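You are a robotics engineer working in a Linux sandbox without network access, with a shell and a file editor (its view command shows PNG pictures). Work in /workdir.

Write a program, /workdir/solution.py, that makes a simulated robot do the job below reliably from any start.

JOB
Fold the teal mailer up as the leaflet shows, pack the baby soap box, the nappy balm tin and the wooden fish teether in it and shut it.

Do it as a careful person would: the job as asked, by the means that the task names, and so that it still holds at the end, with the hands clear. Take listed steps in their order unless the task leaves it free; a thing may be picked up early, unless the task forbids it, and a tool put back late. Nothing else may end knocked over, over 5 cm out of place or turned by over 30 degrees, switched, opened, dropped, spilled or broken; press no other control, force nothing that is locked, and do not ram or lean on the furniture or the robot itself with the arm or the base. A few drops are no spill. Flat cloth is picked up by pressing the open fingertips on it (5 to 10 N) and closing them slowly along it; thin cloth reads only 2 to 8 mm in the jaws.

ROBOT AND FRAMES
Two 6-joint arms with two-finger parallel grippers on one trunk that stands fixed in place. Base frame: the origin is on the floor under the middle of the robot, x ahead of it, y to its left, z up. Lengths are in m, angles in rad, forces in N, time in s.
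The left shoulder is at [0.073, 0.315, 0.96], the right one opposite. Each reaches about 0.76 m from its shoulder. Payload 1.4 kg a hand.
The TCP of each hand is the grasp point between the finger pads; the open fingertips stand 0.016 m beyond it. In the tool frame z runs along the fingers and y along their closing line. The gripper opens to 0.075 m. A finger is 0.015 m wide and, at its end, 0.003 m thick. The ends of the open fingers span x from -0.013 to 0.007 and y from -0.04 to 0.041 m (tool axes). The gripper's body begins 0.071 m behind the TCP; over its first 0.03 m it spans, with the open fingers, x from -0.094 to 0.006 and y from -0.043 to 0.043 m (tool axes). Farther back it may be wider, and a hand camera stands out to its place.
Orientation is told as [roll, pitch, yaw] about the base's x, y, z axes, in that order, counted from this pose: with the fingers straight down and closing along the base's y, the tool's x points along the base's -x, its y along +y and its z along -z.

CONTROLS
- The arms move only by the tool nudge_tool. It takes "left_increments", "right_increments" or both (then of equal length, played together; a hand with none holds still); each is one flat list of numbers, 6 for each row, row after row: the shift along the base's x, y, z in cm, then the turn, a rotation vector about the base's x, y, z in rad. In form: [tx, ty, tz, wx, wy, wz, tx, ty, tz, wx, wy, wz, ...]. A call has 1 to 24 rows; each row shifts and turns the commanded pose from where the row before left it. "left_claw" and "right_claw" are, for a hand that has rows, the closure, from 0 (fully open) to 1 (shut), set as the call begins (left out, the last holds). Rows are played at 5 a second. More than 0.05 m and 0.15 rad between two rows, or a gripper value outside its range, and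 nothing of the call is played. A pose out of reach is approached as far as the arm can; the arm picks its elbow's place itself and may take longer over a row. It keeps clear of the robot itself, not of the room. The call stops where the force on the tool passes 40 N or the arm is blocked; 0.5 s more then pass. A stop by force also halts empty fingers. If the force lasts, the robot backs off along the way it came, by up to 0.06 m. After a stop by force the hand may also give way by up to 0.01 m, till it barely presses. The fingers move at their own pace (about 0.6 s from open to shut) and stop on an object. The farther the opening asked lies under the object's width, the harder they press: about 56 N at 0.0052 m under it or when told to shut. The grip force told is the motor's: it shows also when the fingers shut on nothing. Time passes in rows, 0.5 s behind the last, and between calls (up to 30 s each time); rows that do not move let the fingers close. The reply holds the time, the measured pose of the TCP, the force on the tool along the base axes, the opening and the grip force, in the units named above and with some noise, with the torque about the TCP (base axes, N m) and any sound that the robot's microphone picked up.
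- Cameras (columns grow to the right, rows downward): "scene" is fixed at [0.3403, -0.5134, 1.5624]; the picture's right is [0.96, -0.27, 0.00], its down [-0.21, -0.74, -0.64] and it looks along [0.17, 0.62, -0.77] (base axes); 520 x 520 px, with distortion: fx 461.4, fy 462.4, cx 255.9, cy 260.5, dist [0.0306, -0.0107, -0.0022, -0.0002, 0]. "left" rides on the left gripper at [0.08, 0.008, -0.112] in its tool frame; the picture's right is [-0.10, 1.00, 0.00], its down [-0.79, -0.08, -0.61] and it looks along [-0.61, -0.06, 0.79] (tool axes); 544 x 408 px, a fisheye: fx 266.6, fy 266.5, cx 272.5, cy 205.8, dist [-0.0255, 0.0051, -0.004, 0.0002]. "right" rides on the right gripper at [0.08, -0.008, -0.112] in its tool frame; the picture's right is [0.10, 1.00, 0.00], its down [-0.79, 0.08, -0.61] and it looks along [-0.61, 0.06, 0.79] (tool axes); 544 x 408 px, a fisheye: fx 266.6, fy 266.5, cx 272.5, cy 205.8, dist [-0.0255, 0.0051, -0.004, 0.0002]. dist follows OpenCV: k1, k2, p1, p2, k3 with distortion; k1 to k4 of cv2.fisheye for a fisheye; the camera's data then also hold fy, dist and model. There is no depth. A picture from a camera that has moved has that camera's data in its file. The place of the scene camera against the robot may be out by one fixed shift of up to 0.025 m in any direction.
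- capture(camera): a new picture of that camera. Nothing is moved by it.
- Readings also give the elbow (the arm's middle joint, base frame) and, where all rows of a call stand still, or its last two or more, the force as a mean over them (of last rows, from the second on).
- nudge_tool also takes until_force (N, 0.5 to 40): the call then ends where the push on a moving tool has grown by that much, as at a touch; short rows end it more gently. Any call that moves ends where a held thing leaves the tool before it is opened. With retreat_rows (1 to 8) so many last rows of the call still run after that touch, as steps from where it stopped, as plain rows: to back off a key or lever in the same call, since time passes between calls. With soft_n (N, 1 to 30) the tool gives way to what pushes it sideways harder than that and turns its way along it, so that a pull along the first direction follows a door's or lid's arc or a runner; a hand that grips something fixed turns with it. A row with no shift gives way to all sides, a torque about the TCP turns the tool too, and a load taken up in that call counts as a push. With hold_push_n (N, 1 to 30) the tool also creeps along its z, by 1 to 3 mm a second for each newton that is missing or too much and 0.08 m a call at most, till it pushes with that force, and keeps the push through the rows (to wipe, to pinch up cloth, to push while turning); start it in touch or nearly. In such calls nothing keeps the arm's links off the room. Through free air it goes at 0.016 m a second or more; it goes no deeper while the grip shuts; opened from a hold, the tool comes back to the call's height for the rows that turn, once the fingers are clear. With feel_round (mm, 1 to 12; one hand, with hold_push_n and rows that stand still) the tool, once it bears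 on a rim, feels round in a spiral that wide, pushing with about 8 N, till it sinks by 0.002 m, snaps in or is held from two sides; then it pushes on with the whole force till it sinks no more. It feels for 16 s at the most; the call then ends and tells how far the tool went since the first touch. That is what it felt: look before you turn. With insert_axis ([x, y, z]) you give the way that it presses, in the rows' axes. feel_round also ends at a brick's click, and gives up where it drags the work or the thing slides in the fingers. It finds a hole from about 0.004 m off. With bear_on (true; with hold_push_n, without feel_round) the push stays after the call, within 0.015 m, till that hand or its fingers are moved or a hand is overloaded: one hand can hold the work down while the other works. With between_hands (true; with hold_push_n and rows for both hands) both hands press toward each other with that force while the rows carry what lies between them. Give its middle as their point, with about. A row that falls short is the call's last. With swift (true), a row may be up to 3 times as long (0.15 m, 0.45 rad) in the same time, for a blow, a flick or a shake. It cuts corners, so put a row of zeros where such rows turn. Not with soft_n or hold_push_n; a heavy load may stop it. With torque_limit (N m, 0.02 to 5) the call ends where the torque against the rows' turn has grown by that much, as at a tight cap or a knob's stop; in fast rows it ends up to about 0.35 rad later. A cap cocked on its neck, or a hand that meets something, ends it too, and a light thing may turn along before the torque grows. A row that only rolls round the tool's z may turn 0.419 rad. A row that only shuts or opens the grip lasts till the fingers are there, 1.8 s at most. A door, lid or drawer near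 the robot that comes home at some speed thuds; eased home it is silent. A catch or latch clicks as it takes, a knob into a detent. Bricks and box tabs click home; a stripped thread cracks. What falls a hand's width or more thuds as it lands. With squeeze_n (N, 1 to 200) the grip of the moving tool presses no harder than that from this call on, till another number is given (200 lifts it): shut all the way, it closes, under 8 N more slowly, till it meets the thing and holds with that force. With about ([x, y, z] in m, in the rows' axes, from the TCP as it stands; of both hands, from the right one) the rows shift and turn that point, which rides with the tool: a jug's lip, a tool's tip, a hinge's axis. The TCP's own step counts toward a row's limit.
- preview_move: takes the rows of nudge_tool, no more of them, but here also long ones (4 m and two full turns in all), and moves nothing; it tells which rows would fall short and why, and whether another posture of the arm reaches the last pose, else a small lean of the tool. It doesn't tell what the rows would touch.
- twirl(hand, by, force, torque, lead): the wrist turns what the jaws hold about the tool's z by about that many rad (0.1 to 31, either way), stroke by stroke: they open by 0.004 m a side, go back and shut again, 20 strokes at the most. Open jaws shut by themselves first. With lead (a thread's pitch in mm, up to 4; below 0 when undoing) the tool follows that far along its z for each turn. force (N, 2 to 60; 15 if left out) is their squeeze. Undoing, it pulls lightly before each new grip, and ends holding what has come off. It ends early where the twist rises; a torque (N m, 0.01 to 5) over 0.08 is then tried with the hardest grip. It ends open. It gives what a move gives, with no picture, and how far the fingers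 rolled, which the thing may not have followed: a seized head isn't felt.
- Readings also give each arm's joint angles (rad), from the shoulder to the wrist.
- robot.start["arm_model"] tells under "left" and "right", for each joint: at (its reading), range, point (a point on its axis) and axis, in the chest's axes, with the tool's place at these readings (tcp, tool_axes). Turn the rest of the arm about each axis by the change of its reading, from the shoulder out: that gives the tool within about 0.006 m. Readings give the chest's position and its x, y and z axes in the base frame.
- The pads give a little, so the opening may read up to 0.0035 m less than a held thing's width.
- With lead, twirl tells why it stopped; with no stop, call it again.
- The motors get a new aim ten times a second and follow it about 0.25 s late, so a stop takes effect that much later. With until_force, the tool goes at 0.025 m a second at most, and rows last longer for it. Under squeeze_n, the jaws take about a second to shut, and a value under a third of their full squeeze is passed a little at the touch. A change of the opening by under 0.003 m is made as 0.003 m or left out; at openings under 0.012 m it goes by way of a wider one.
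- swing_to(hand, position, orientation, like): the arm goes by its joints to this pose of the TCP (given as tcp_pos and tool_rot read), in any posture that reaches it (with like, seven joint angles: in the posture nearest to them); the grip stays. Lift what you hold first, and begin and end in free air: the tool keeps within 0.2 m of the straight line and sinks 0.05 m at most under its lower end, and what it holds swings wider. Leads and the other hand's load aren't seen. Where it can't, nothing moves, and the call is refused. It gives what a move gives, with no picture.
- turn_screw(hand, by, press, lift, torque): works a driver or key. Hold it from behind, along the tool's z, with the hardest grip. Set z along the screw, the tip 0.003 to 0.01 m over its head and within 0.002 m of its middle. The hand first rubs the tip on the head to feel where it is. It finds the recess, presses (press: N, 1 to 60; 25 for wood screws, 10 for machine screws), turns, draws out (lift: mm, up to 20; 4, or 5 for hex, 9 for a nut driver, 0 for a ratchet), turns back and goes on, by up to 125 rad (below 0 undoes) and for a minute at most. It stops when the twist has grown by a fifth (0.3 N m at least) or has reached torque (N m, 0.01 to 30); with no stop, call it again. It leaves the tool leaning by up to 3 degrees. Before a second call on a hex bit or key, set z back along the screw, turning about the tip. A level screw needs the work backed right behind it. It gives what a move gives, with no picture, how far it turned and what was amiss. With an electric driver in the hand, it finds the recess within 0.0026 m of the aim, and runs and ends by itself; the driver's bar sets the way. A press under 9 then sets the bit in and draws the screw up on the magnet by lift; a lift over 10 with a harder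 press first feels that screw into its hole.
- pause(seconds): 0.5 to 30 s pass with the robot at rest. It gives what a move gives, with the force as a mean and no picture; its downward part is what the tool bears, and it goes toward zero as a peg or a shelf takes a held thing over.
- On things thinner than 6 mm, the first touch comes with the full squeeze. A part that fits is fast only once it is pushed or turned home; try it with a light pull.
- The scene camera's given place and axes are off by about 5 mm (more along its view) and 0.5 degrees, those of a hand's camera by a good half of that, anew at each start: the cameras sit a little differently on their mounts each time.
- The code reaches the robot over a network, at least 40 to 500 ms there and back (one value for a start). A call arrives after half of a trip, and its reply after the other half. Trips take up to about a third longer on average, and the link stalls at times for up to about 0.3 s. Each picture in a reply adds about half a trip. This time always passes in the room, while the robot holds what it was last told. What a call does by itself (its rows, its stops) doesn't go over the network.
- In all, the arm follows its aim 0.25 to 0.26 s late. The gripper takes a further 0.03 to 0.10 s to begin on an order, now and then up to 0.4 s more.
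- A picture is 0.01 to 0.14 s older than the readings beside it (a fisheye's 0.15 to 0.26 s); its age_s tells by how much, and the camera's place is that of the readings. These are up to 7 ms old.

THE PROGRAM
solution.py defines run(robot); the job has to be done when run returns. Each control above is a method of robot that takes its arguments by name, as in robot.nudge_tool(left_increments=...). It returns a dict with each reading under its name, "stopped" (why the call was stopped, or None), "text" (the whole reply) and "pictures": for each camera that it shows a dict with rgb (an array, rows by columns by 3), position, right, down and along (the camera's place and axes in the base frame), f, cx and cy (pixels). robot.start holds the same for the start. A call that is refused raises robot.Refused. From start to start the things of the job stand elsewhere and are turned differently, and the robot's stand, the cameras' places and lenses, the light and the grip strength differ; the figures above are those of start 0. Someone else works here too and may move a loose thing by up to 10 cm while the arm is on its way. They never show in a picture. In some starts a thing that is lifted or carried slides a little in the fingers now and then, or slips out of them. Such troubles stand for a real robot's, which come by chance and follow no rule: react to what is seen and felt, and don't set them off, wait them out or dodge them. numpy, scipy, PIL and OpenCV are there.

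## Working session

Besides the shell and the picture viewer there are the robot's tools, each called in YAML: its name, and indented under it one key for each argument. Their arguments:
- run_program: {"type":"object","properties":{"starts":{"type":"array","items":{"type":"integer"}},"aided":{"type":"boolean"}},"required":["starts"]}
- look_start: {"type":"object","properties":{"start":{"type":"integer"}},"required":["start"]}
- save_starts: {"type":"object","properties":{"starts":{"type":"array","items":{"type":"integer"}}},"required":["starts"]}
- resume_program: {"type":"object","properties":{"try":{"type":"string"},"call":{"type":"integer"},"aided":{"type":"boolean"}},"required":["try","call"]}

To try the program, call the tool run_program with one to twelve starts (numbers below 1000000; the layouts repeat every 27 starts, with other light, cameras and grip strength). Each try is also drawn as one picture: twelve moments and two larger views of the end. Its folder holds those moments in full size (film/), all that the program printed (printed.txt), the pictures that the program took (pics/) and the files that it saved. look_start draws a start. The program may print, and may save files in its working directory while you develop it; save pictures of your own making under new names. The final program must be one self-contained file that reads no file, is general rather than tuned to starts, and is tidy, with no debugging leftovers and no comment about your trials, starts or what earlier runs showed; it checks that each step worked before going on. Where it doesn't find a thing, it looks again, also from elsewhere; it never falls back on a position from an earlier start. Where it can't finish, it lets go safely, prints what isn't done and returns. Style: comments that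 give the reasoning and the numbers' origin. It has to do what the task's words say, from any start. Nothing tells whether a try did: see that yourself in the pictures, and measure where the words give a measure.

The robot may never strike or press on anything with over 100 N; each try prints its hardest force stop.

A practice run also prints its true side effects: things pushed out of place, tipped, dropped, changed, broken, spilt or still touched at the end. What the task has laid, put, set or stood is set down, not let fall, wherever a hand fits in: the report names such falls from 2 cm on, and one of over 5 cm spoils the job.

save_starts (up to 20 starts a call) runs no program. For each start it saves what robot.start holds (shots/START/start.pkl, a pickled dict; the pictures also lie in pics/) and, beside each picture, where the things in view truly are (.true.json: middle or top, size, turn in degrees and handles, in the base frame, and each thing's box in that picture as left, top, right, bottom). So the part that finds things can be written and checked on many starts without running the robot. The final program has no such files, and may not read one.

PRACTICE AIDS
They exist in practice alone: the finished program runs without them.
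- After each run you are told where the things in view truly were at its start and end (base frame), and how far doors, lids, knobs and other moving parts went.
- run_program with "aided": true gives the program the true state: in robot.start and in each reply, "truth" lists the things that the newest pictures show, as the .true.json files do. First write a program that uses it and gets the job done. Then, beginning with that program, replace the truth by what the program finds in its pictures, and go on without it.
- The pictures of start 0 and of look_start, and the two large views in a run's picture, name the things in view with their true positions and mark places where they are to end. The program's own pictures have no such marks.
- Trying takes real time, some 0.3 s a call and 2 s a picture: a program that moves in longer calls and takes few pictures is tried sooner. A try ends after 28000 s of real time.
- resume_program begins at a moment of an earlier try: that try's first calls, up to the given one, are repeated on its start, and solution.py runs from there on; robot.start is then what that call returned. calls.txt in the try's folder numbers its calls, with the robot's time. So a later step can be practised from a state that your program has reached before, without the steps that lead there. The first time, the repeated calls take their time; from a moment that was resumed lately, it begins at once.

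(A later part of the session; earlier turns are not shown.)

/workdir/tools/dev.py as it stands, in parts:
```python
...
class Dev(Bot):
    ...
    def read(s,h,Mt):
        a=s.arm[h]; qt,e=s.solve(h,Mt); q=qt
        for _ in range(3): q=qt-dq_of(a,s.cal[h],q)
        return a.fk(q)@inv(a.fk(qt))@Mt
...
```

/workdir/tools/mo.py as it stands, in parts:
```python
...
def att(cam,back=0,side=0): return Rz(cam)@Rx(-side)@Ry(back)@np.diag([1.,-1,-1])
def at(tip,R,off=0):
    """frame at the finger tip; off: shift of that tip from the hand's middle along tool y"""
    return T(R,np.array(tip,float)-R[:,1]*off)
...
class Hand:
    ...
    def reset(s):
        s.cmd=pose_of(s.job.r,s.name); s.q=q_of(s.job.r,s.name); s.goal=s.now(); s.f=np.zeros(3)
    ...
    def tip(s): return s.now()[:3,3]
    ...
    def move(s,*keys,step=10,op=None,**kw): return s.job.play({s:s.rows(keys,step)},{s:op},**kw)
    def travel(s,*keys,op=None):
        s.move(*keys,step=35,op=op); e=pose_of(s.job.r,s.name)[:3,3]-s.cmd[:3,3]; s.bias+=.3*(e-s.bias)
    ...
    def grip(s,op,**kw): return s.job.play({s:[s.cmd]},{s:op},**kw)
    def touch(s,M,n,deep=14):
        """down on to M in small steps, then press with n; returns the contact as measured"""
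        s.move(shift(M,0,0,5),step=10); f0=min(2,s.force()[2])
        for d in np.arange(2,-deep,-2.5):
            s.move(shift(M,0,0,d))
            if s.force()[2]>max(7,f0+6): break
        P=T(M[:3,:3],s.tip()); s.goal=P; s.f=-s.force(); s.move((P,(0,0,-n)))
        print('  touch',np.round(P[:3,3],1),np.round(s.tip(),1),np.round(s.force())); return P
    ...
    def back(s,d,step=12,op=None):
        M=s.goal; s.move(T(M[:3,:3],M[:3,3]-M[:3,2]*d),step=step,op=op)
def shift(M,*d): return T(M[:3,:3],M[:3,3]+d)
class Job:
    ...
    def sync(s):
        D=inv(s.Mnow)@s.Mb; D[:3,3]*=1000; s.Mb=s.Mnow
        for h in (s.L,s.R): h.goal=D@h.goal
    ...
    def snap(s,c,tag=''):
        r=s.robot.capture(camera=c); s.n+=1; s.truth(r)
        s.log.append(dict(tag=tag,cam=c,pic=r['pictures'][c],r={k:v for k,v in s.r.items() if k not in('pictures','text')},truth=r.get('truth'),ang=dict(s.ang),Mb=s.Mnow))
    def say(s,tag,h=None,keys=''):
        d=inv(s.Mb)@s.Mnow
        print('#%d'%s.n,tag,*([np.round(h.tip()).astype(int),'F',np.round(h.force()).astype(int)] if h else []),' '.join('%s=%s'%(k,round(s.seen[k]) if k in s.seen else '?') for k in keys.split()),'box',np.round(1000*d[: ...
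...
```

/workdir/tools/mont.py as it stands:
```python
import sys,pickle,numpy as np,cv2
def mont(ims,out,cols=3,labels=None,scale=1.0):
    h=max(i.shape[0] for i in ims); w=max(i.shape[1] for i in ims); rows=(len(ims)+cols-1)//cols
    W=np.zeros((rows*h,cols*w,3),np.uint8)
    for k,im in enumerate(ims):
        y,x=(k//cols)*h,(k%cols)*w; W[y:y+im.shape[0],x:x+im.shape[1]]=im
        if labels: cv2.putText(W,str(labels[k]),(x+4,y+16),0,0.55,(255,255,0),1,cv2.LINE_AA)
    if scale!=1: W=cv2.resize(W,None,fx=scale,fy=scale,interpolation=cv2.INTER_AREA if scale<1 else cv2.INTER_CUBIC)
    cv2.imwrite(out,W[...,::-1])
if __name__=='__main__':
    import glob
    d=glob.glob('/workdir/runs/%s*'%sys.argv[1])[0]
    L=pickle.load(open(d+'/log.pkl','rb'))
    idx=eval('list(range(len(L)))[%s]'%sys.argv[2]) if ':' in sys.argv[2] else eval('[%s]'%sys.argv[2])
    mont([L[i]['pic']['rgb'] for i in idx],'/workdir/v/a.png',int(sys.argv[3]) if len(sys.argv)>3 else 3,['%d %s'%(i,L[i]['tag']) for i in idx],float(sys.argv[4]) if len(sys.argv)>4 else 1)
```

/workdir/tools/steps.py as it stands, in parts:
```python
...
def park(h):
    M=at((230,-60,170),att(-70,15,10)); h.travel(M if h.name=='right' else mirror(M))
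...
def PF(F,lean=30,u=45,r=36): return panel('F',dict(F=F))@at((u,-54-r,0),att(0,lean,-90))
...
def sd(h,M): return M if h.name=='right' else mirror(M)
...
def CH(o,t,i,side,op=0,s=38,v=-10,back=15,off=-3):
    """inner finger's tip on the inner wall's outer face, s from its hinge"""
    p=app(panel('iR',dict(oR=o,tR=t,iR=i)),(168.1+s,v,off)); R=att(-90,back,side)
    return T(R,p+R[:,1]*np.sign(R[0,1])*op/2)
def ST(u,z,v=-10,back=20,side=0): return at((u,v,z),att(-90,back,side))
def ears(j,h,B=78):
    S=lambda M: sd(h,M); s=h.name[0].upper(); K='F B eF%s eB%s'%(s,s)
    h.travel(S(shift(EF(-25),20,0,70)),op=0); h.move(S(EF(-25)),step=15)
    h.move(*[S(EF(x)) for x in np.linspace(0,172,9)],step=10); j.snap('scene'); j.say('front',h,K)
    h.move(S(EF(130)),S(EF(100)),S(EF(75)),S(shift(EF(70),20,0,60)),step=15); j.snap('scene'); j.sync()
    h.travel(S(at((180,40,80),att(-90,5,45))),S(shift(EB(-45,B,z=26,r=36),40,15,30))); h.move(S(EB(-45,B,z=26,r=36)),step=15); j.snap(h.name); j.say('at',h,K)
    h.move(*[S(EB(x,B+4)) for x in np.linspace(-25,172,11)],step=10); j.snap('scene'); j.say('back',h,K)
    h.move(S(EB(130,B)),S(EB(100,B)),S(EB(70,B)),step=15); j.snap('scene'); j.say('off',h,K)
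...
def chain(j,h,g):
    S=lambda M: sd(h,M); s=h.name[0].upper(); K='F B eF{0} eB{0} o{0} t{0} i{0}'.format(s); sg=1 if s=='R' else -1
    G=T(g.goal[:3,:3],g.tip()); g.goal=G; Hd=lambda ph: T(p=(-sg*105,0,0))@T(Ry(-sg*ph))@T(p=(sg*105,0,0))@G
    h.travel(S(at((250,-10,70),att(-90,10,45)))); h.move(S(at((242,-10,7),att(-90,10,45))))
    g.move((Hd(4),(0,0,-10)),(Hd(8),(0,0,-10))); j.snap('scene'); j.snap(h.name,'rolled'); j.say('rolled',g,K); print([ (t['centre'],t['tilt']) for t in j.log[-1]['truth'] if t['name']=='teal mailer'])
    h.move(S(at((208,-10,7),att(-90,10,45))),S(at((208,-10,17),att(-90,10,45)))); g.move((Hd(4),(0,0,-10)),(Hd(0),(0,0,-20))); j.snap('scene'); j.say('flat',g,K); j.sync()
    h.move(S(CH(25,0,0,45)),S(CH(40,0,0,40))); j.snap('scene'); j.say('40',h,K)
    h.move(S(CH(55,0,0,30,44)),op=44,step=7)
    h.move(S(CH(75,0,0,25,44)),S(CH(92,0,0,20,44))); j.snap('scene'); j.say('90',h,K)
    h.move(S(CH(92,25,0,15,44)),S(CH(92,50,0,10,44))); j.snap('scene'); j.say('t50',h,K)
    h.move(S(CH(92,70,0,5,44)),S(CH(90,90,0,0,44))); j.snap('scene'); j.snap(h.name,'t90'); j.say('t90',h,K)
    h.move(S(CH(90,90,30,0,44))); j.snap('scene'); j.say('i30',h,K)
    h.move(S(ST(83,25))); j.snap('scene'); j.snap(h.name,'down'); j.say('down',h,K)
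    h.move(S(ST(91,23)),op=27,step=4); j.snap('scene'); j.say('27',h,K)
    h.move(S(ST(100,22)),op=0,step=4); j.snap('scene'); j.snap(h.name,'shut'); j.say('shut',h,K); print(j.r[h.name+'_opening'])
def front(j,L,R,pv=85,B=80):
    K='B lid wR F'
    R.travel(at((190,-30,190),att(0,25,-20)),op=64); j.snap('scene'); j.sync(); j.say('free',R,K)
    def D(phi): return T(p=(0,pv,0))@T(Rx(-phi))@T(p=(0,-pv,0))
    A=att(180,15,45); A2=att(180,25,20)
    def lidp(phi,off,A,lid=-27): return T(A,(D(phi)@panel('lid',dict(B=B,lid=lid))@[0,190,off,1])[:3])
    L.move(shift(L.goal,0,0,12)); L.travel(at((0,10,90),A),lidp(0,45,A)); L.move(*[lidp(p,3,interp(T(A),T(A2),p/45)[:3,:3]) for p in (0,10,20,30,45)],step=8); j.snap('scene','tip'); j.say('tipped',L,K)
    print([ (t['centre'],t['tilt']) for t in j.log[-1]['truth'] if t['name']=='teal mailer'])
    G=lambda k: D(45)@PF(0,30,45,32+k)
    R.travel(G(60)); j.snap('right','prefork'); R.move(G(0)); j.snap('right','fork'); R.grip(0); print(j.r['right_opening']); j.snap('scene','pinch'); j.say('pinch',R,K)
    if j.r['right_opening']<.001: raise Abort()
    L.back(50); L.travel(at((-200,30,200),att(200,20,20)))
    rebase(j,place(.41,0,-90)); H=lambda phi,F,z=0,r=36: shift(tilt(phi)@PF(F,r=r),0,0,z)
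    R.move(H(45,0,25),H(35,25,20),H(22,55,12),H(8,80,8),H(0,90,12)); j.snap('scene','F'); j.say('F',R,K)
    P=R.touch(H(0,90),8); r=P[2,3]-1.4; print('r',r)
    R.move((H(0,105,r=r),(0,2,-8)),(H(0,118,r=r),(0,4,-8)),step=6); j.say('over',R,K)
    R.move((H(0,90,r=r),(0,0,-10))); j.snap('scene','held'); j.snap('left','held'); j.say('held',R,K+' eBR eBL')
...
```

resume_program:
  try: "057_start9"
  call: 154
  aided: true

```text
start 9: the program ran to its end; ended at 231 s after 26 calls; force stops 0; side effects: gift mailer front is still touched; gift mailer left side is still touched; gift mailer left inner is still touched; picture: runs/063_start9/film.png
truly, at the start (base frame, m): teal mailer middle [0.333, 0.003, 0.741], turned -91.0 degrees; baby soap box middle [0.469, 0.451, 0.749], turned 64.0 degrees; teal mailer inside top [0.337, 0.003, 0.743], turned -91.0 degrees; nappy balm tin middle [0.491, 0.267, 0.749], turned -99.0 degrees; wooden fish teether middle [0.286, -0.413, 0.749], turned 152.0 degrees; teal mailer right outer wall middle [0.33, -0.13, 0.741], turned to -0.0 degrees (shut 90.0, open 0.0); teal mailer right wall top middle [0.329, -0.162, 0.741], turned to 0.0 degrees (shut 90.0, open 0.0); teal mailer right front ear middle [0.249, -0.119, 0.741], turned to -0.0 degrees (shut 90.0, open 0.0); teal mailer right back ear middle [0.412, -0.123, 0.741], turned to 0.0 degrees (shut 90.0, open 0.0); teal mailer right inner wall middle [0.329, -0.194, 0.741], turned to 0.0 degrees (shut 90.0, open 0.0); teal mailer front wall middle [0.25, 0.005, 0.741], turned to 0.0 degrees (shut 90.0, open 0.0); teal mailer back wall middle [0.416, 0.001, 0.741], turned to -0.0 degrees (shut 90.0, open 0.0); teal mailer left wall top middle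 [0.337, 0.167, 0.741], turned to 0.0 degrees (shut 90.0, open 0.0); teal mailer left outer wall middle [0.336, 0.135, 0.741], turned to -0.0 degrees (shut 90.0, open 0.0); teal mailer left front ear middle [0.254, 0.128, 0.741], turned to -0.0 degrees (shut 90.0, open 0.0); teal mailer left inner wall middle [0.338, 0.199, 0.741], turned to 0.0 degrees (shut 90.0, open 0.0)
truly, at the end (base frame, m): teal mailer middle [0.41, -0.012, 0.741], turned -91.0 degrees; baby soap box middle [0.469, 0.451, 0.749], turned 64.0 degrees; teal mailer inside top [0.414, -0.012, 0.743], turned -91.0 degrees; nappy balm tin middle [0.491, 0.267, 0.749], turned -99.0 degrees; wooden fish teether middle [0.286, -0.413, 0.749], turned 152.0 degrees; teal mailer left inner wall middle [0.412, 0.085, 0.773], turned to 108.5 degrees (shut 90.0, open 0.0); teal mailer left outer wall middle [0.412, 0.091, 0.771], turned to 89.9 degrees (shut 90.0, open 0.0); teal mailer left front ear middle [0.382, 0.089, 0.769], turned to 89.5 degrees (shut 90.0, open 0.0); teal mailer left wall top middle [0.412, 0.088, 0.801], turned to 71.6 degrees (shut 90.0, open 0.0); teal mailer left back ear middle [0.445, 0.087, 0.771], turned to 89.5 degrees (shut 90.0, open 0.0); teal mailer front wall middle [0.356, -0.011, 0.77], turned to 89.7 degrees (shut 90.0, open 0.0); teal mailer right front ear middle [0.353, -0.134, 0.769], turned to 0.0 degrees (shut 90.0, open 0.0); teal mailer right outer wall middle [0.407, -0.144, 0.742], turned to 0.5 degrees (shut 90.0, open 0.0); teal mailer left lid wing middle [0.499, 0.099, 0.844], turned to 1.2 degrees (shut 90.0, open 0.0); teal mailer back wall middle [0.467, -0.013, 0.771], turned to 85.2 degrees (shut 90.0, open 0.0); teal mailer right wall top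 middle [0.407, -0.177, 0.742], turned to -0.0 degrees (shut 90.0, open 0.0)
truly, parts that move: teal mailer right outer wall turns from 90 (shut) to 0 (open) degrees: -0 at the start, -0 to 0.6 on the way, 0.5 at the end; teal mailer right wall top turns from 90 (shut) to 0 (open) degrees: 0 at the start, 0 to 0 on the way, -0 at the end; teal mailer right front ear turns from 90 (shut) to 0 (open) degrees: -0 at the start, -0 to -0 on the way, 0 at the end; teal mailer right back ear turns from 90 (shut) to 0 (open) degrees: 0 at the start, -19.5 to 0 on the way, -18.9 at the end; teal mailer right inner wall turns from 90 (shut) to 0 (open) degrees: 0 at the start, 0 to 0 on the way, -0 at the end; teal mailer front wall turns from 90 (shut) to 0 (open) degrees: 0 at the start, 0 to 89.7 on the way, 89.7 at the end; teal mailer back wall turns from 90 (shut) to 0 (open) degrees: -0 at the start, -0 to 85.2 on the way, 85.2 at the end; teal mailer left wall top turns from 90 (shut) to 0 (open) degrees: 0 at the start, 0 to 93.6 on the way, 71.6 at the end
state 209.9_0.4006_0.1146_0.8567_0.3501_-0.0561_0.7982.pkl 0.0006 210.1
#3 low [-125   -9   64] F [-1  1  3] F=90 B=80 oL=90 tL=4 iL=3 box [0 0] 0
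#5 t60 [-115  -10   64] F [-4 -3  5] F=90 B=80 oL=90 tL=45 iL=9 box [0 0] 0
#7 t90 [-113   -9   64] F [-4 -2  8] F=90 B=80 oL=90 tL=61 iL=13 box [0 0] 0
#10 t115 [-112   -9   62] F [-4 -2 11] F=90 B=82 oL=90 tL=78 iL=16 box [0 0] 0
#12 s20 [-102   -7   53] F [-1  0  6] F=90 B=83 oL=90 tL=85 iL=33 box [0 0] 0
#14 s34 [-93  -6  37] F [ 0 -1  4] F=90 B=84 oL=90 tL=89 iL=43 box [0 0] 0
#17 down [-82  -8  23] F [2 3 1] F=90 B=84 oL=89 tL=92 iL=47 box [0 0] 0
#19 27 [-92  -7  20] F [2 3 1] F=90 B=85 oL=90 tL=94 iL=64 box [0 0] 0
#22 17 [-95  -8  20] F [-1 -2  1] F=90 B=85 oL=90 tL=83 iL=82 box [0 0] 0
  ! ['stopped in row 1 (left hand): the held thing left the tool; the commanded pose is now the measured one']
ABORT at [('solution.py', 16)]
calls 26 {'F': 90, 'B': 85, 'lid': -27, 'eBR': -19, 'wR': 13, 'eFL': 90, 'eBL': 90, 'oL': 90, 'tL': 72, 'iL': 108, 'wL': 1}
```

```bash
cd /workdir; python3 - <<'E'
import pickle,sys,cv2
sys.path.insert(0,'tools')
from mont import mont
L=pickle.load(open('runs/063_start9/log.pkl','rb'))
idx=[i for i,l in enumerate(L) if l['cam']=='left']
print(idx,[ (l['r']['left_opening'],l['r']['left_finger_force']) for l in L[-4:]])
mont([cv2.resize(L[i]['pic']['rgb'][40:300,160:400],None,fx=2.5,fy=2.5,interpolation=cv2.INTER_CUBIC) for i in idx[-2:]],'v/a.png',2)
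E
tail -8 runs/063_start9/calls.txt
```

```text
[4, 8, 11, 14] [(0.0192, 14.5), (0.0095, 4.7), (0.0095, 4.7), (0.0095, 4.7)]
173 226.2 s capture
174 226.6 s capture
175 227.8 s nudge_tool
176 228.1 s capture
177 229.6 s nudge_tool
178 229.8 s capture
179 230.2 s capture
180 230.5 s capture
```

View /workdir/v/a.png

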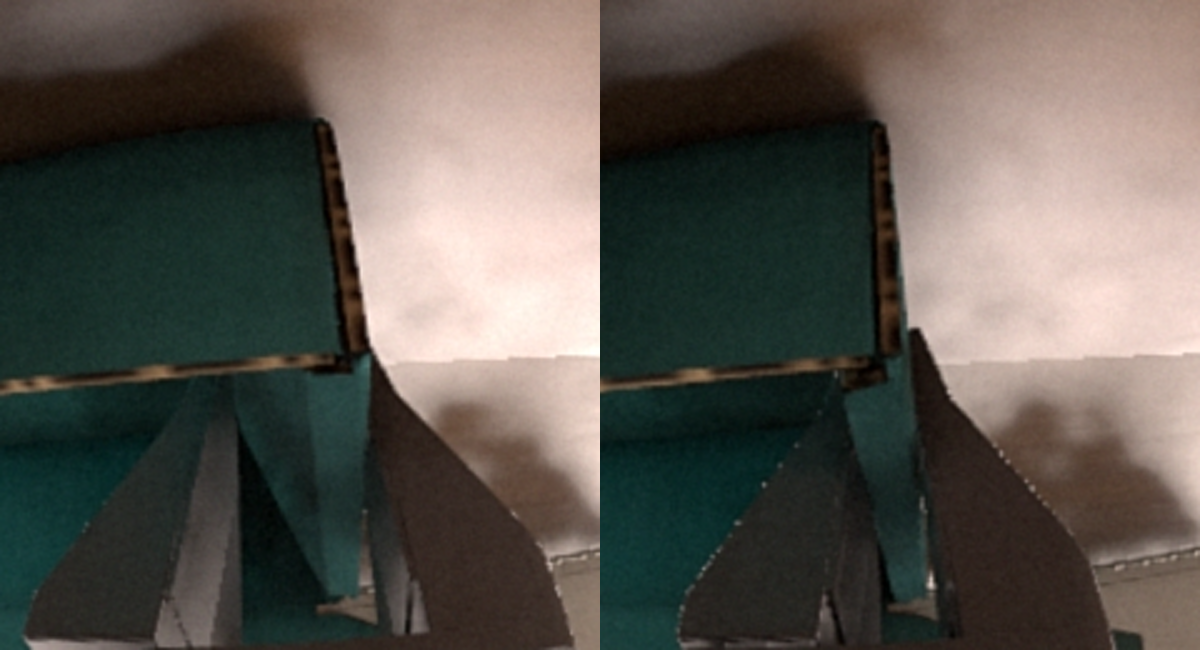

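```bash
cd /workdir; cat > solution.py <<'E'
import sys; sys.path.insert(0,'/workdir/tools')
from steps import *
@guarded
def run(j,L,R):
    j.snap('scene'); j.sync(); h=L; S=lambda M: sd(h,M); K='F B oL tL iL'
    def see(tag,h=R): j.snap('right'); j.say(tag,h,K)
    L.reset()
    R.grip(25); R.back(45); see('free')
    A=att(-90,0,45)
    R.travel(at((-30,-38,95),A),op=0); see('near')
    R.move(at((-100,-36,72),A)); see('over')
    for z in (64,61,58,55,52):
        R.move(at((-100,-36,z),A)); see('z%d'%z)
    R.move(at((-90,-36,80),A)); see('off')
    L.grip(30); see('open')
E
```

```text
(no output)
```

resume_program:
  try: "063_start9"
  call: 177
  aided: true

```text
start 9: the program ran to its end; ended at 250 s after 22 calls; force stops 0; side effects: none; picture: runs/064_start9/film.png
truly, at the start (base frame, m): teal mailer middle [0.333, 0.003, 0.741], turned -91.0 degrees; baby soap box middle [0.469, 0.451, 0.749], turned 64.0 degrees; teal mailer inside top [0.337, 0.003, 0.743], turned -91.0 degrees; nappy balm tin middle [0.491, 0.267, 0.749], turned -99.0 degrees; wooden fish teether middle [0.286, -0.413, 0.749], turned 152.0 degrees; teal mailer right outer wall middle [0.33, -0.13, 0.741], turned to -0.0 degrees (shut 90.0, open 0.0); teal mailer right wall top middle [0.329, -0.162, 0.741], turned to 0.0 degrees (shut 90.0, open 0.0); teal mailer right front ear middle [0.249, -0.119, 0.741], turned to -0.0 degrees (shut 90.0, open 0.0); teal mailer right back ear middle [0.412, -0.123, 0.741], turned to 0.0 degrees (shut 90.0, open 0.0); teal mailer right inner wall middle [0.329, -0.194, 0.741], turned to 0.0 degrees (shut 90.0, open 0.0); teal mailer front wall middle [0.25, 0.005, 0.741], turned to 0.0 degrees (shut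 90.0, open 0.0); teal mailer back wall middle [0.416, 0.001, 0.741], turned to -0.0 degrees (shut 90.0, open 0.0); teal mailer left wall top middle [0.337, 0.167, 0.741], turned to 0.0 degrees (shut 90.0, open 0.0); teal mailer left outer wall middle [0.336, 0.135, 0.741], turned to -0.0 degrees (shut 90.0, open 0.0); teal mailer left front ear middle [0.254, 0.128, 0.741], turned to -0.0 degrees (shut 90.0, open 0.0); teal mailer left inner wall middle [0.338, 0.199, 0.741], turned to 0.0 degrees (shut 90.0, open 0.0)
truly, at the end (base frame, m): teal mailer middle [0.412, -0.005, 0.741], turned -91.0 degrees; baby soap box middle [0.469, 0.451, 0.749], turned 64.0 degrees; teal mailer inside top [0.416, -0.005, 0.743], turned -91.0 degrees; nappy balm tin middle [0.491, 0.267, 0.749], turned -99.0 degrees; wooden fish teether middle [0.286, -0.413, 0.749], turned 152.0 degrees; teal mailer left outer wall middle [0.415, 0.098, 0.771], turned to 89.9 degrees (shut 90.0, open 0.0); teal mailer left inner wall middle [0.415, 0.091, 0.773], turned to 104.7 degrees (shut 90.0, open 0.0); teal mailer left front ear middle [0.381, 0.096, 0.772], turned to 89.5 degrees (shut 90.0, open 0.0); teal mailer left wall top middle [0.415, 0.095, 0.8], turned to 74.4 degrees (shut 90.0, open 0.0); teal mailer front wall middle [0.354, -0.003, 0.77], turned to 82.4 degrees (shut 90.0, open 0.0); teal mailer left lid wing middle [0.502, 0.106, 0.844], turned to 1.2 degrees (shut 90.0, open 0.0); teal mailer back wall middle [0.469, -0.006, 0.771], turned to 85.0 degrees (shut 90.0, open 0.0); teal mailer lid middle [0.499, -0.007, 0.844], turned to -27.2 degrees (shut 90.0, open 0.0); teal mailer right front ear middle [0.351, -0.127, 0.769], turned to 0.0 degrees (shut 90.0, open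 0.0); teal mailer tuck flap middle [0.541, -0.008, 0.91], turned to 0.1 degrees (shut 90.0, open 0.0); teal mailer right outer wall middle [0.409, -0.137, 0.742], turned to 0.2 degrees (shut 90.0, open 0.0)
truly, parts that move: teal mailer right outer wall turns from 90 (shut) to 0 (open) degrees: -0 at the start, -0 to 0.5 on the way, 0.2 at the end; teal mailer right wall top turns from 90 (shut) to 0 (open) degrees: 0 at the start, 0 to 0 on the way, -0 at the end; teal mailer right front ear turns from 90 (shut) to 0 (open) degrees: -0 at the start, -0 to -0 on the way, 0 at the end; teal mailer right back ear turns from 90 (shut) to 0 (open) degrees: 0 at the start, 0 to 0 on the way, 0 at the end; teal mailer right inner wall turns from 90 (shut) to 0 (open) degrees: 0 at the start, 0 to 0 on the way, 0 at the end; teal mailer front wall turns from 90 (shut) to 0 (open) degrees: 0 at the start, 0 to 89.7 on the way, 82.4 at the end; teal mailer back wall turns from 90 (shut) to 0 (open) degrees: -0 at the start, -0 to 85.2 on the way, 85 at the end; teal mailer left wall top turns from 90 (shut) to 0 (open) degrees: 0 at the start, 0 to 93.6 on the way, 74.4 at the end
state 222.8_0.3988_0.0801_0.7808_0.3500_-0.0563_0.7981.pkl 0.0042 229.6
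NO STATE
#4 free [ 64 -56  75] F [ 0  1 -2] F=82 B=85 oL=90 tL=73 iL=107 box [0 1] 0
#6 near [-28 -38  93] F [ 0 -1  1] F=82 B=85 oL=90 tL=73 iL=107 box [0 1] 0
#8 over [-91 -40  65] F [ 7 -3  1] F=82 B=85 oL=90 tL=75 iL=105 box [-14   0] -1
#10 z64 [-94 -37  61] F [4 0 2] F=82 B=85 oL=90 tL=75 iL=105 box [-14   0] 0
#12 z61 [-95 -37  58] F [ 2 -1  1] F=82 B=85 oL=90 tL=75 iL=105 box [-13   0] 0
#14 z58 [-95 -37  55] F [ 4 -1  2] F=82 B=85 oL=90 tL=75 iL=105 box [-12   0] 0
#16 z55 [-96 -37  52] F [ 3 -3  0] F=82 B=85 oL=90 tL=75 iL=105 box [-11   0] 0
#18 z52 [-96 -37  50] F [0 0 1] F=82 B=85 oL=90 tL=75 iL=105 box [-10   1] 0
#20 off [-84 -39  69] F [ 0  0 -4] F=82 B=85 oL=90 tL=75 iL=106 box [-5  2] 0
#22 open [-80 -41  68] F [ 1  2 -4] F=82 B=85 oL=90 tL=74 iL=105 box [-7  2] 0
calls 22 {'F': 82, 'B': 85, 'lid': -27, 'wR': 13, 'eFL': 90, 'eBL': 90, 'oL': 90, 'tL': 74, 'iL': 105, 'wL': 1}
```

```bash
cd /workdir; tail -3 runs/064_start9/calls.txt; cat > solution.py <<'E'
import sys; sys.path.insert(0,'/workdir/tools')
from steps import *
@guarded
def run(j,L,R):
    j.snap('scene'); j.sync(); h=L; S=lambda M: sd(h,M); K='F B oL tL iL'
    def see(tag,h=L): j.snap('right'); j.say(tag,h,K)
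    R.travel(at((20,-20,75),att(-10,10,45)),op=40); see('R',R)
    L.move(S(ST(100,75))); see('up')
    L.grip(0); j.sync(); A=att(-90,10,0)
    P=L.touch(S(at((99.5,0,63),A)),6); see('6')
    for n in (10,15,20,25,30):
        L.move((P,(0,0,-n))); see('n%d'%n)
    L.move(shift(P,0,0,20)); see('off')
E
```

```text
197 247.8 s capture
198 249.1 s nudge_tool
199 249.3 s capture
```

resume_program:
  try: "064_start9"
  call: 198
  aided: true

```text
start 9: the program ran to its end; ended at 274 s after 27 calls; force stops 0; side effects: gift mailer left side is still touched; gift mailer left roll is still touched; gift mailer left inner is still touched; picture: runs/065_start9/film.png
truly, at the start (base frame, m): teal mailer middle [0.333, 0.003, 0.741], turned -91.0 degrees; baby soap box middle [0.469, 0.451, 0.749], turned 64.0 degrees; teal mailer inside top [0.337, 0.003, 0.743], turned -91.0 degrees; nappy balm tin middle [0.491, 0.267, 0.749], turned -99.0 degrees; wooden fish teether middle [0.286, -0.413, 0.749], turned 152.0 degrees; teal mailer right outer wall middle [0.33, -0.13, 0.741], turned to -0.0 degrees (shut 90.0, open 0.0); teal mailer right wall top middle [0.329, -0.162, 0.741], turned to 0.0 degrees (shut 90.0, open 0.0); teal mailer right front ear middle [0.249, -0.119, 0.741], turned to -0.0 degrees (shut 90.0, open 0.0); teal mailer right back ear middle [0.412, -0.123, 0.741], turned to 0.0 degrees (shut 90.0, open 0.0); teal mailer right inner wall middle [0.329, -0.194, 0.741], turned to 0.0 degrees (shut 90.0, open 0.0); teal mailer front wall middle [0.25, 0.005, 0.741], turned to 0.0 degrees (shut 90.0, open 0.0); teal mailer back wall middle [0.416, 0.001, 0.741], turned to -0.0 degrees (shut 90.0, open 0.0); teal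 mailer left wall top middle [0.337, 0.167, 0.741], turned to 0.0 degrees (shut 90.0, open 0.0); teal mailer left outer wall middle [0.336, 0.135, 0.741], turned to -0.0 degrees (shut 90.0, open 0.0); teal mailer left front ear middle [0.254, 0.128, 0.741], turned to -0.0 degrees (shut 90.0, open 0.0); teal mailer left inner wall middle [0.338, 0.199, 0.741], turned to 0.0 degrees (shut 90.0, open 0.0)
truly, at the end (base frame, m): teal mailer middle [0.454, 0.001, 0.753], turned -86.0 degrees; baby soap box middle [0.469, 0.451, 0.749], turned 64.0 degrees; teal mailer inside top [0.458, 0.002, 0.755], turned -86.0 degrees; nappy balm tin middle [0.491, 0.267, 0.749], turned -99.0 degrees; wooden fish teether middle [0.286, -0.413, 0.749], turned 152.0 degrees; teal mailer left wall top middle [0.446, 0.097, 0.82], turned to 52.2 degrees (shut 90.0, open 0.0); teal mailer left front ear middle [0.412, 0.096, 0.791], turned to 89.9 degrees (shut 90.0, open 0.0); teal mailer back wall middle [0.511, 0.004, 0.782], turned to 82.2 degrees (shut 90.0, open 0.0); teal mailer left inner wall middle [0.447, 0.093, 0.794], turned to 121.4 degrees (shut 90.0, open 0.0); teal mailer left outer wall middle [0.446, 0.102, 0.79], turned to 90.4 degrees (shut 90.0, open 0.0); teal mailer front wall middle [0.395, -0.005, 0.781], turned to 81.1 degrees (shut 90.0, open 0.0); teal mailer left back ear middle [0.481, 0.101, 0.791], turned to 89.9 degrees (shut 90.0, open 0.0); teal mailer lid middle [0.548, 0.001, 0.852], turned to -30.5 degrees (shut 90.0, open 0.0); teal mailer left lid wing middle [0.54, 0.114, 0.861], turned to 1.1 degrees (shut 90.0, open 0.0); teal mailer right back ear middle [0.528, -0.117, 0.771], turned to -18.9 degrees (shut 90.0, open 0.0); teal mailer right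 outer wall middle [0.463, -0.13, 0.745], turned to 1.8 degrees (shut 90.0, open 0.0)
truly, parts that move: teal mailer right outer wall turns from 90 (shut) to 0 (open) degrees: -0 at the start, -0 to 1.8 on the way, 1.8 at the end; teal mailer right wall top turns from 90 (shut) to 0 (open) degrees: 0 at the start, 0 to 0 on the way, -0 at the end; teal mailer right front ear turns from 90 (shut) to 0 (open) degrees: -0 at the start, -0 to -0 on the way, 0 at the end; teal mailer right back ear turns from 90 (shut) to 0 (open) degrees: 0 at the start, -18.9 to 0 on the way, -18.9 at the end; teal mailer right inner wall turns from 90 (shut) to 0 (open) degrees: 0 at the start, 0 to 0 on the way, 0 at the end; teal mailer front wall turns from 90 (shut) to 0 (open) degrees: 0 at the start, 0 to 89.7 on the way, 81.1 at the end; teal mailer back wall turns from 90 (shut) to 0 (open) degrees: -0 at the start, -0 to 85.2 on the way, 82.2 at the end; teal mailer left wall top turns from 90 (shut) to 0 (open) degrees: 0 at the start, 0 to 75.2 on the way, 52.2 at the end
state 249.1_0.3995_0.0904_0.7794_0.3713_0.0608_0.8323.pkl 0.0003 249.1
  unreachable right [ -8. -25.  76.] [ 0.5   1.58  0.03  1.54  0.81 -0.56] 0.039
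  unreachable right [  1. -23.  76.] [ 0.5   1.55  0.03  1.54  0.85 -0.7 ] 0.061
  unreachable right [ 11. -22.  75.] [ 0.51  1.54  0.03  1.54  0.89 -0.84] 0.088
  unreachable right [ 20. -20.  75.] [ 0.51  1.53  0.03  1.54  0.94 -0.96] 0.108
#3 R [-27  55  48] F [-1  1  0] F=82 B=82 oL=90 tL=75 iL=104 box [ 2 15] 6
#5 up [-104  -15   72] F [ 1  1 -1] F=82 B=82 oL=90 tL=75 iL=104 box [ 0 15] 6
  touch [-97.9  -0.4  60.2] [-99.2  -4.5  58.4] [-3. -4.  3.]
#15 6 [-99  -5  58] F [-3 -4  3] F=81 B=82 oL=90 tL=55 iL=121 box [ 2 24] 0
#17 n10 [-98  -1  60] F [1 0 7] F=81 B=82 oL=90 tL=55 iL=121 box [ 3 24] 0
#19 n15 [-98  -2  60] F [-1 -1 12] F=81 B=82 oL=90 tL=55 iL=121 box [ 3 24] 0
#21 n20 [-98  -2  60] F [ 0 -1 16] F=81 B=82 oL=90 tL=55 iL=121 box [ 3 24] 0
#23 n25 [-98  -2  60] F [ 0 -1 23] F=81 B=82 oL=90 tL=56 iL=121 box [ 3 24] 0
#25 n30 [-98  -1  60] F [ 1  2 27] F=81 B=82 oL=90 tL=56 iL=120 box [ 3 24] 0
#27 off [-98  -2  78] F [ 0  0 -2] F=81 B=82 oL=90 tL=52 iL=121 box [-2 26] 0
calls 27 {'F': 81, 'B': 82, 'lid': -30, 'eBR': -19, 'oR': 2, 'wR': 13, 'eFL': 90, 'eBL': 90, 'oL': 90, 'tL': 52, 'iL': 121, 'wL': 1}
```

```bash
cd /workdir; cat > solution.py <<'E'
import sys; sys.path.insert(0,'/workdir/tools')
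from steps import *
@guarded
def run(j,L,R):
    j.snap('scene'); j.sync(); h=L; S=lambda M: sd(h,M); K='F B oL tL iL'
    def see(tag,h=L): j.snap('right'); j.say(tag,h,K)
    R.travel(at((10,-40,110),att(-90,0,45)),op=40); see('R',R)
    L.move(S(ST(100,85))); see('up')
    L.grip(0); j.sync(); A=att(-90,10,0); see('shut'); print(j.r['left_opening'])
    P=L.touch(S(at((99,0,64),A)),6); see('6')
    for n in (10,15,20,25,30):
        L.move((P,(0,0,-n))); see('n%d'%n)
    L.move(shift(P,0,0,20)); see('off')
E
```

```text
(no output)
```

resume_program:
  try: "064_start9"
  call: 198
  aided: true

```text
start 9: the program ran to its end; ended at 271 s after 27 calls; force stops 0; side effects: none; picture: runs/066_start9/film.png
truly, at the start (base frame, m): teal mailer middle [0.333, 0.003, 0.741], turned -91.0 degrees; baby soap box middle [0.469, 0.451, 0.749], turned 64.0 degrees; teal mailer inside top [0.337, 0.003, 0.743], turned -91.0 degrees; nappy balm tin middle [0.491, 0.267, 0.749], turned -99.0 degrees; wooden fish teether middle [0.286, -0.413, 0.749], turned 152.0 degrees; teal mailer right outer wall middle [0.33, -0.13, 0.741], turned to -0.0 degrees (shut 90.0, open 0.0); teal mailer right wall top middle [0.329, -0.162, 0.741], turned to 0.0 degrees (shut 90.0, open 0.0); teal mailer right front ear middle [0.249, -0.119, 0.741], turned to -0.0 degrees (shut 90.0, open 0.0); teal mailer right back ear middle [0.412, -0.123, 0.741], turned to 0.0 degrees (shut 90.0, open 0.0); teal mailer right inner wall middle [0.329, -0.194, 0.741], turned to 0.0 degrees (shut 90.0, open 0.0); teal mailer front wall middle [0.25, 0.005, 0.741], turned to 0.0 degrees (shut 90.0, open 0.0); teal mailer back wall middle [0.416, 0.001, 0.741], turned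 to -0.0 degrees (shut 90.0, open 0.0); teal mailer left wall top middle [0.337, 0.167, 0.741], turned to 0.0 degrees (shut 90.0, open 0.0); teal mailer left outer wall middle [0.336, 0.135, 0.741], turned to -0.0 degrees (shut 90.0, open 0.0); teal mailer left front ear middle [0.254, 0.128, 0.741], turned to -0.0 degrees (shut 90.0, open 0.0); teal mailer left inner wall middle [0.338, 0.199, 0.741], turned to 0.0 degrees (shut 90.0, open 0.0)
truly, at the end (base frame, m): teal mailer middle [0.411, -0.004, 0.741], turned -91.0 degrees; baby soap box middle [0.469, 0.451, 0.749], turned 64.0 degrees; teal mailer inside top [0.415, -0.004, 0.743], turned -91.0 degrees; nappy balm tin middle [0.491, 0.267, 0.749], turned -99.0 degrees; wooden fish teether middle [0.286, -0.413, 0.749], turned 152.0 degrees; teal mailer left wall top middle [0.413, 0.096, 0.799], turned to 93.7 degrees (shut 90.0, open 0.0); teal mailer left inner wall middle [0.413, 0.092, 0.771], turned to 85.5 degrees (shut 90.0, open 0.0); teal mailer left outer wall middle [0.413, 0.1, 0.771], turned to 89.5 degrees (shut 90.0, open 0.0); teal mailer left front ear middle [0.381, 0.097, 0.77], turned to 89.4 degrees (shut 90.0, open 0.0); teal mailer left lid wing middle [0.495, 0.108, 0.846], turned to 1.1 degrees (shut 90.0, open 0.0); teal mailer front wall middle [0.356, -0.003, 0.77], turned to 86.9 degrees (shut 90.0, open 0.0); teal mailer lid middle [0.493, -0.006, 0.845], turned to -27.2 degrees (shut 90.0, open 0.0); teal mailer back wall middle [0.466, -0.005, 0.771], turned to 87.9 degrees (shut 90.0, open 0.0); teal mailer right front ear middle [0.353, -0.127, 0.769], turned to 0.0 degrees (shut 90.0, open 0.0); teal mailer right lid wing middle [0.487, -0.118, 0.848], turned to 12.8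 degrees (shut 90.0, open 0.0); teal mailer tuck flap middle [0.531, -0.006, 0.913], turned to 0.1 degrees (shut 90.0, open 0.0)
truly, parts that move: teal mailer right outer wall turns from 90 (shut) to 0 (open) degrees: -0 at the start, -0 to 0.2 on the way, 0.2 at the end; teal mailer right wall top turns from 90 (shut) to 0 (open) degrees: 0 at the start, 0 to 0 on the way, 0 at the end; teal mailer right front ear turns from 90 (shut) to 0 (open) degrees: -0 at the start, -0 to -0 on the way, 0 at the end; teal mailer right back ear turns from 90 (shut) to 0 (open) degrees: 0 at the start, 0 to 0 on the way, 0 at the end; teal mailer right inner wall turns from 90 (shut) to 0 (open) degrees: 0 at the start, 0 to 0 on the way, 0 at the end; teal mailer front wall turns from 90 (shut) to 0 (open) degrees: 0 at the start, 0 to 86.9 on the way, 86.9 at the end; teal mailer back wall turns from 90 (shut) to 0 (open) degrees: -0 at the start, -0 to 87.9 on the way, 87.9 at the end; teal mailer left wall top turns from 90 (shut) to 0 (open) degrees: 0 at the start, 0 to 94.9 on the way, 93.7 at the end
state 249.1_0.3995_0.0904_0.7794_0.3713_0.0608_0.8323.pkl 0.0003 249.1
#3 R [  9 -38 108] F [-2  4 -2] F=82 B=85 oL=90 tL=74 iL=105 box [0 0] 0
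#5 up [-100   -9   83] F [ 1  0 -1] F=82 B=85 oL=90 tL=74 iL=105 box [0 0] 0
#7 shut [-101   -9   84] F [ 0 -1 -1] F=82 B=85 oL=90 tL=74 iL=105 box [0 0] 0
0.0
  touch [-99.    0.3  62.2] [-99.9  -1.1  61.2] [-1. -3.  4.]
#15 6 [-100   -1   61] F [-1 -3  4] F=83 B=85 oL=90 tL=80 iL=99 box [0 0] 0
  ! ['heard: click, click']
#17 n10 [-98   3  63] F [ 1  3 11] F=85 B=88 oL=90 tL=81 iL=98 box [0 0] 0
#19 n15 [-99   1  62] F [ 0  0 14] F=87 B=88 oL=90 tL=84 iL=96 box [0 0] 0
#21 n20 [-99   1  62] F [-1  0 17] F=87 B=88 oL=90 tL=90 iL=90 box [0 0] 0
#23 n25 [-98   1  61] F [ 1  2 22] F=87 B=88 oL=90 tL=95 iL=86 box [0 0] 0
#25 n30 [-98   0  61] F [ 1  1 25] F=87 B=88 oL=90 tL=95 iL=86 box [0 0] 0
#27 off [-99   0  80] F [ 1  0 -1] F=87 B=88 oL=90 tL=94 iL=86 box [-1 -1] 0
calls 27 {'F': 87, 'B': 88, 'lid': -27, 'wR': 13, 'eFL': 89, 'eBL': 89, 'oL': 90, 'tL': 94, 'iL': 86, 'wL': 1}
```

```bash
cd /workdir; cat runs/033_start9/solution.py; echo ------; cat runs/056_start9/solution.py; cat runs/056_start9/printed.txt | tail -25
python3 - <<'E'
s=open('tools/steps.py').read()
a=s.index("    h.move(S(CH(92,25,0,15,44))"); b=s.index("def front(")
s=s[:a]+'''    def see(tag): j.snap('scene'); j.say(tag,h,K)
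    h.move(S(CH(92,0,0,30,44,8)))
    h.move(S(CH(92,30,0,25,44,8)),S(CH(92,60,3,15,44,8)),S(CH(90,90,8,5,44,8)),S(CH(90,130,10,0,44,8)),step=3); see('t')
    h.move(S(CH(90,115,20,0,44,20)),S(CH(90,100,40,0,44,34)),step=5); see('s34')
    h.move(S(ST(83,22))); h.move(S(ST(91,20)),op=27,step=4); see('27')
    for u,op in ((96,17),(100,10)):
        try: h.move(S(ST(u,20)),op=op,step=4)
        except Abort: pass
    see('10'); print(j.r[h.name+'_opening']); p=h.tip(); j.snap(h.name,'squeezed')
    h.grip(26); see('open'); h.move(at(p+[0,0,64],att(-90,20,0)),step=20); h.grip(2); see('up')
    P=h.touch(at((p[0]-sg*1,0,64),att(-90,10,0)),12); see('12')
    h.move((P,(0,0,-22))); see('22'); h.move(shift(P,0,0,30)); see('off')
def swap(j,h,g):
    """h takes the front wall from g"""
    g.grip(24); g.back(50); park(g); j.snap('scene'); j.sync()
    G=lambda r: sd(h,PF(88,r=r)); h.travel(G(95),op=30); h.move(G(36)); h.grip(0); print(j.r[h.name+'_opening']); h.touch(G(36),10); j.snap('scene'); j.say('held',h,'F B'); j.sync()
'''+s[b:]
open('tools/steps.py','w').write(s)
E
cat > solution.py <<'E'
import sys; sys.path.insert(0,'/workdir/tools')
from steps import *
@guarded
def run(j,L,R):
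    j.snap('scene'); j.sync()
    chain(j,L,R); swap(j,L,R); ears(j,R,86); j.sync(); R.move(at((140,20,75),att(-90,20,40))); chain(j,R,L)
E
```

```text
import sys; sys.path.insert(0,'/workdir/tools')
from steps import *
@guarded
def run(j,L,R):
    F=frame(92.3,172,0); A=att(-90,17,45)
    R.travel(polar(F,30,70,A)); P=R.touch(polar(F,0,57,A),2); F[2,3]=P[2,3]
    R.move((polar(F,0,44,A),(0,0,-1)),step=4); j.say('under',R,'wR')
    R.move(*[polar(F,a,r,A) for a,r in ((15,41),(30,39),(50,37),(75,36),(98,36))],step=5); j.say('top',R,'wR')
    R.move(*[polar(F,a,r,A) for a,r in ((70,36),(40,38),(35,70))],step=8); j.snap('right','wing'); j.say('wing',R,'wR')
    L.move(shift(L.goal,0,0,30)); H=at((-62,-28,4),att(212,35)); L.travel(shift(H,0,0,30)); L.touch(H,22); j.snap('scene','hold'); j.sync(); j.snap('left','hold')
    w=j.ang['wR']
    def G(B,lid,w,back,d=22): return panel('wR',dict(B=B,lid=lid,wR=w))@at((92.3+d,168,0),att(-90,back,90))
    R.travel(G(0,0,w,17,65),op=20); j.snap('right','fork'); R.move(G(0,0,w,17),step=6); j.say('fork',R,'wR'); R.grip(7); j.snap('right','forked')
    for k in ((15,0,w,14),(30,0,42,7),(50,0,38,-7),(70,0,32,-20),(90,0,25,-30)):
        R.move(G(*k),step=8); j.say('up%d'%k[0],R,'B lid wR')
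    j.snap('right','up'); j.snap('scene','up'); R.grip(0); print(j.r['right_opening'],j.r['right_finger_force'])
    for k in ((110,-15,10,-30),(135,-40,0,-30),(150,-55,-5,-30),(160,-65,-10,-30)):
        R.move(G(*k),step=6); j.say('over%d'%k[0],R,'B lid wR')
    j.snap('right','over'); j.snap('scene','over'); j.snap('left','over')
    R.move(G(135,-50,-5,-30),G(110,-38,0,-30),step=8); R.grip(30); j.say('open',R,'B lid wR'); R.move(G(100,-35,0,-20,75)); j.snap('scene','end'); j.snap('right','end'); j.say('end',R,'B lid wR wL tuck'); R.grip(0)
------
import sys; sys.path.insert(0,'/workdir/tools')
from steps import *
@guarded
def run(j,L,R):
    w=j.ang['wR']; K='B lid wR eBR'
    L.move(shift(L.goal,0,0,25)); H=at((-20,-38,4),att(180,15,45)); L.travel(shift(H,0,0,25)); L.touch(H,22); j.snap('scene'); j.sync()
    R.move(WG(0,0,w,17)); R.grip(0); f=np.zeros(3); du=0
    for k in ((18,-3,44,17),(38,-12,40,14),(58,-24,34,5),(80,-35,26,-8),(100,-42,16,-18),(120,-47,6,-24),(140,-52,-4,-28),(155,-58,-12,-28),(168,-66,-16,-28),(176,-72,-16,-28),(176,-72,-16,-28)):
        f=R.follow(shift(WG(*k),du,0,0),f,top=24); f[0]=0; du+=.25*R.force()[0]*(abs(R.force()[0])>3); j.snap('scene','up'); j.say('up%d'%k[0],R,K); print('   e',np.round(R.e),'f',np.round(f),round(du))
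    j.snap('right','over'); j.snap('left','over')
    R.move((shift(WG(150,-58,-10,-26),du,0,0),f/3),shift(WG(120,-44,5,-22),du,0,0),WG(100,-36,25,-14),WG(90,-33,45,-5),step=10)
    R.grip(25); R.back(45); j.snap('scene'); j.snap('right'); j.say('free',R,K)
  touch [-16.9 -29.1   7.3] [-16.4 -30.3   5.8] [ 1. -1. 21.]
#15 up18 [110 164  43] F [-2  5 -5] B=13 lid=2 wR=45 eBR=0 box [0 0] 0
   e [-3. -1.  6.] f [ 0. -1.  1.] 0
#17 up38 [111 152  69] F [-5  5 -8] B=25 lid=-3 wR=42 eBR=0 box [0 0] 0
   e [-3. -5.  6.] f [ 0. -2.  3.] -1
#19 up58 [112 134  86] F [-2  4 -8] B=37 lid=-6 wR=37 eBR=0 box [0 0] 0
   e [-4. -8.  5.] f [ 0. -4.  5.] -1
#21 up80 [114 110 100] F [ 0  5 -6] B=53 lid=-7 wR=29 eBR=0 box [0 0] 0
   e [ -5. -14.   3.] f [ 0. -6.  5.] -1
#23 up100 [118  83 106] F [ 6  8 -4] B=75 lid=-11 wR=19 eBR=0 box [0 0] 0
   e [ -7. -16.  -0.] f [ 0. -9.  5.] 0
#25 up120 [117  54 110] F [12  8  4] B=95 lid=-16 wR=8 eBR=0 box [-2  0] 0
   e [ -4. -16.  -9.] f [  0. -12.   2.] 3
#27 up140 [117  13  93] F [9 9 0] B=134 lid=-44 wR=-3 eBR=0 box [-4 -1] 0
   e [-0. -1. -4.] f [  0. -12.   0.] 5
#29 up155 [115   0  87] F [ 6  6 12] B=143 lid=-44 wR=-10 eBR=-18 box [-4 -1] 0
   e [  3.   0. -11.] f [  0. -12.  -3.] 7
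#31 up168 [115  -6  80] F [10  8 21] B=153 lid=-50 wR=-13 eBR=-48 box [-4 -1] 0
   e [  5.  -1. -16.] f [  0. -11.  -8.] 9
#33 up176 [116 -12  70] F [ 6  7 23] B=161 lid=-55 wR=-14 eBR=-79 box [-4 -1] 0
   e [  7.   2. -14.] f [  0. -11. -13.] 11
#35 up176 [115 -14  68] F [-2  5 20] B=162 lid=-56 wR=-14 eBR=-79 box [-4 -1] 0
   e [  9.   4. -12.] f [  0. -10. -16.] 11
#42 free [138  49 135] F [-1  3 -1] B=88 lid=-23 wR=13 eBR=-42 box [-4 -1] -1
calls 42 {'F': 1, 'B': 88, 'lid': -23, 'eBR': -42, 'wR': 13, 'eBL': -42}
```

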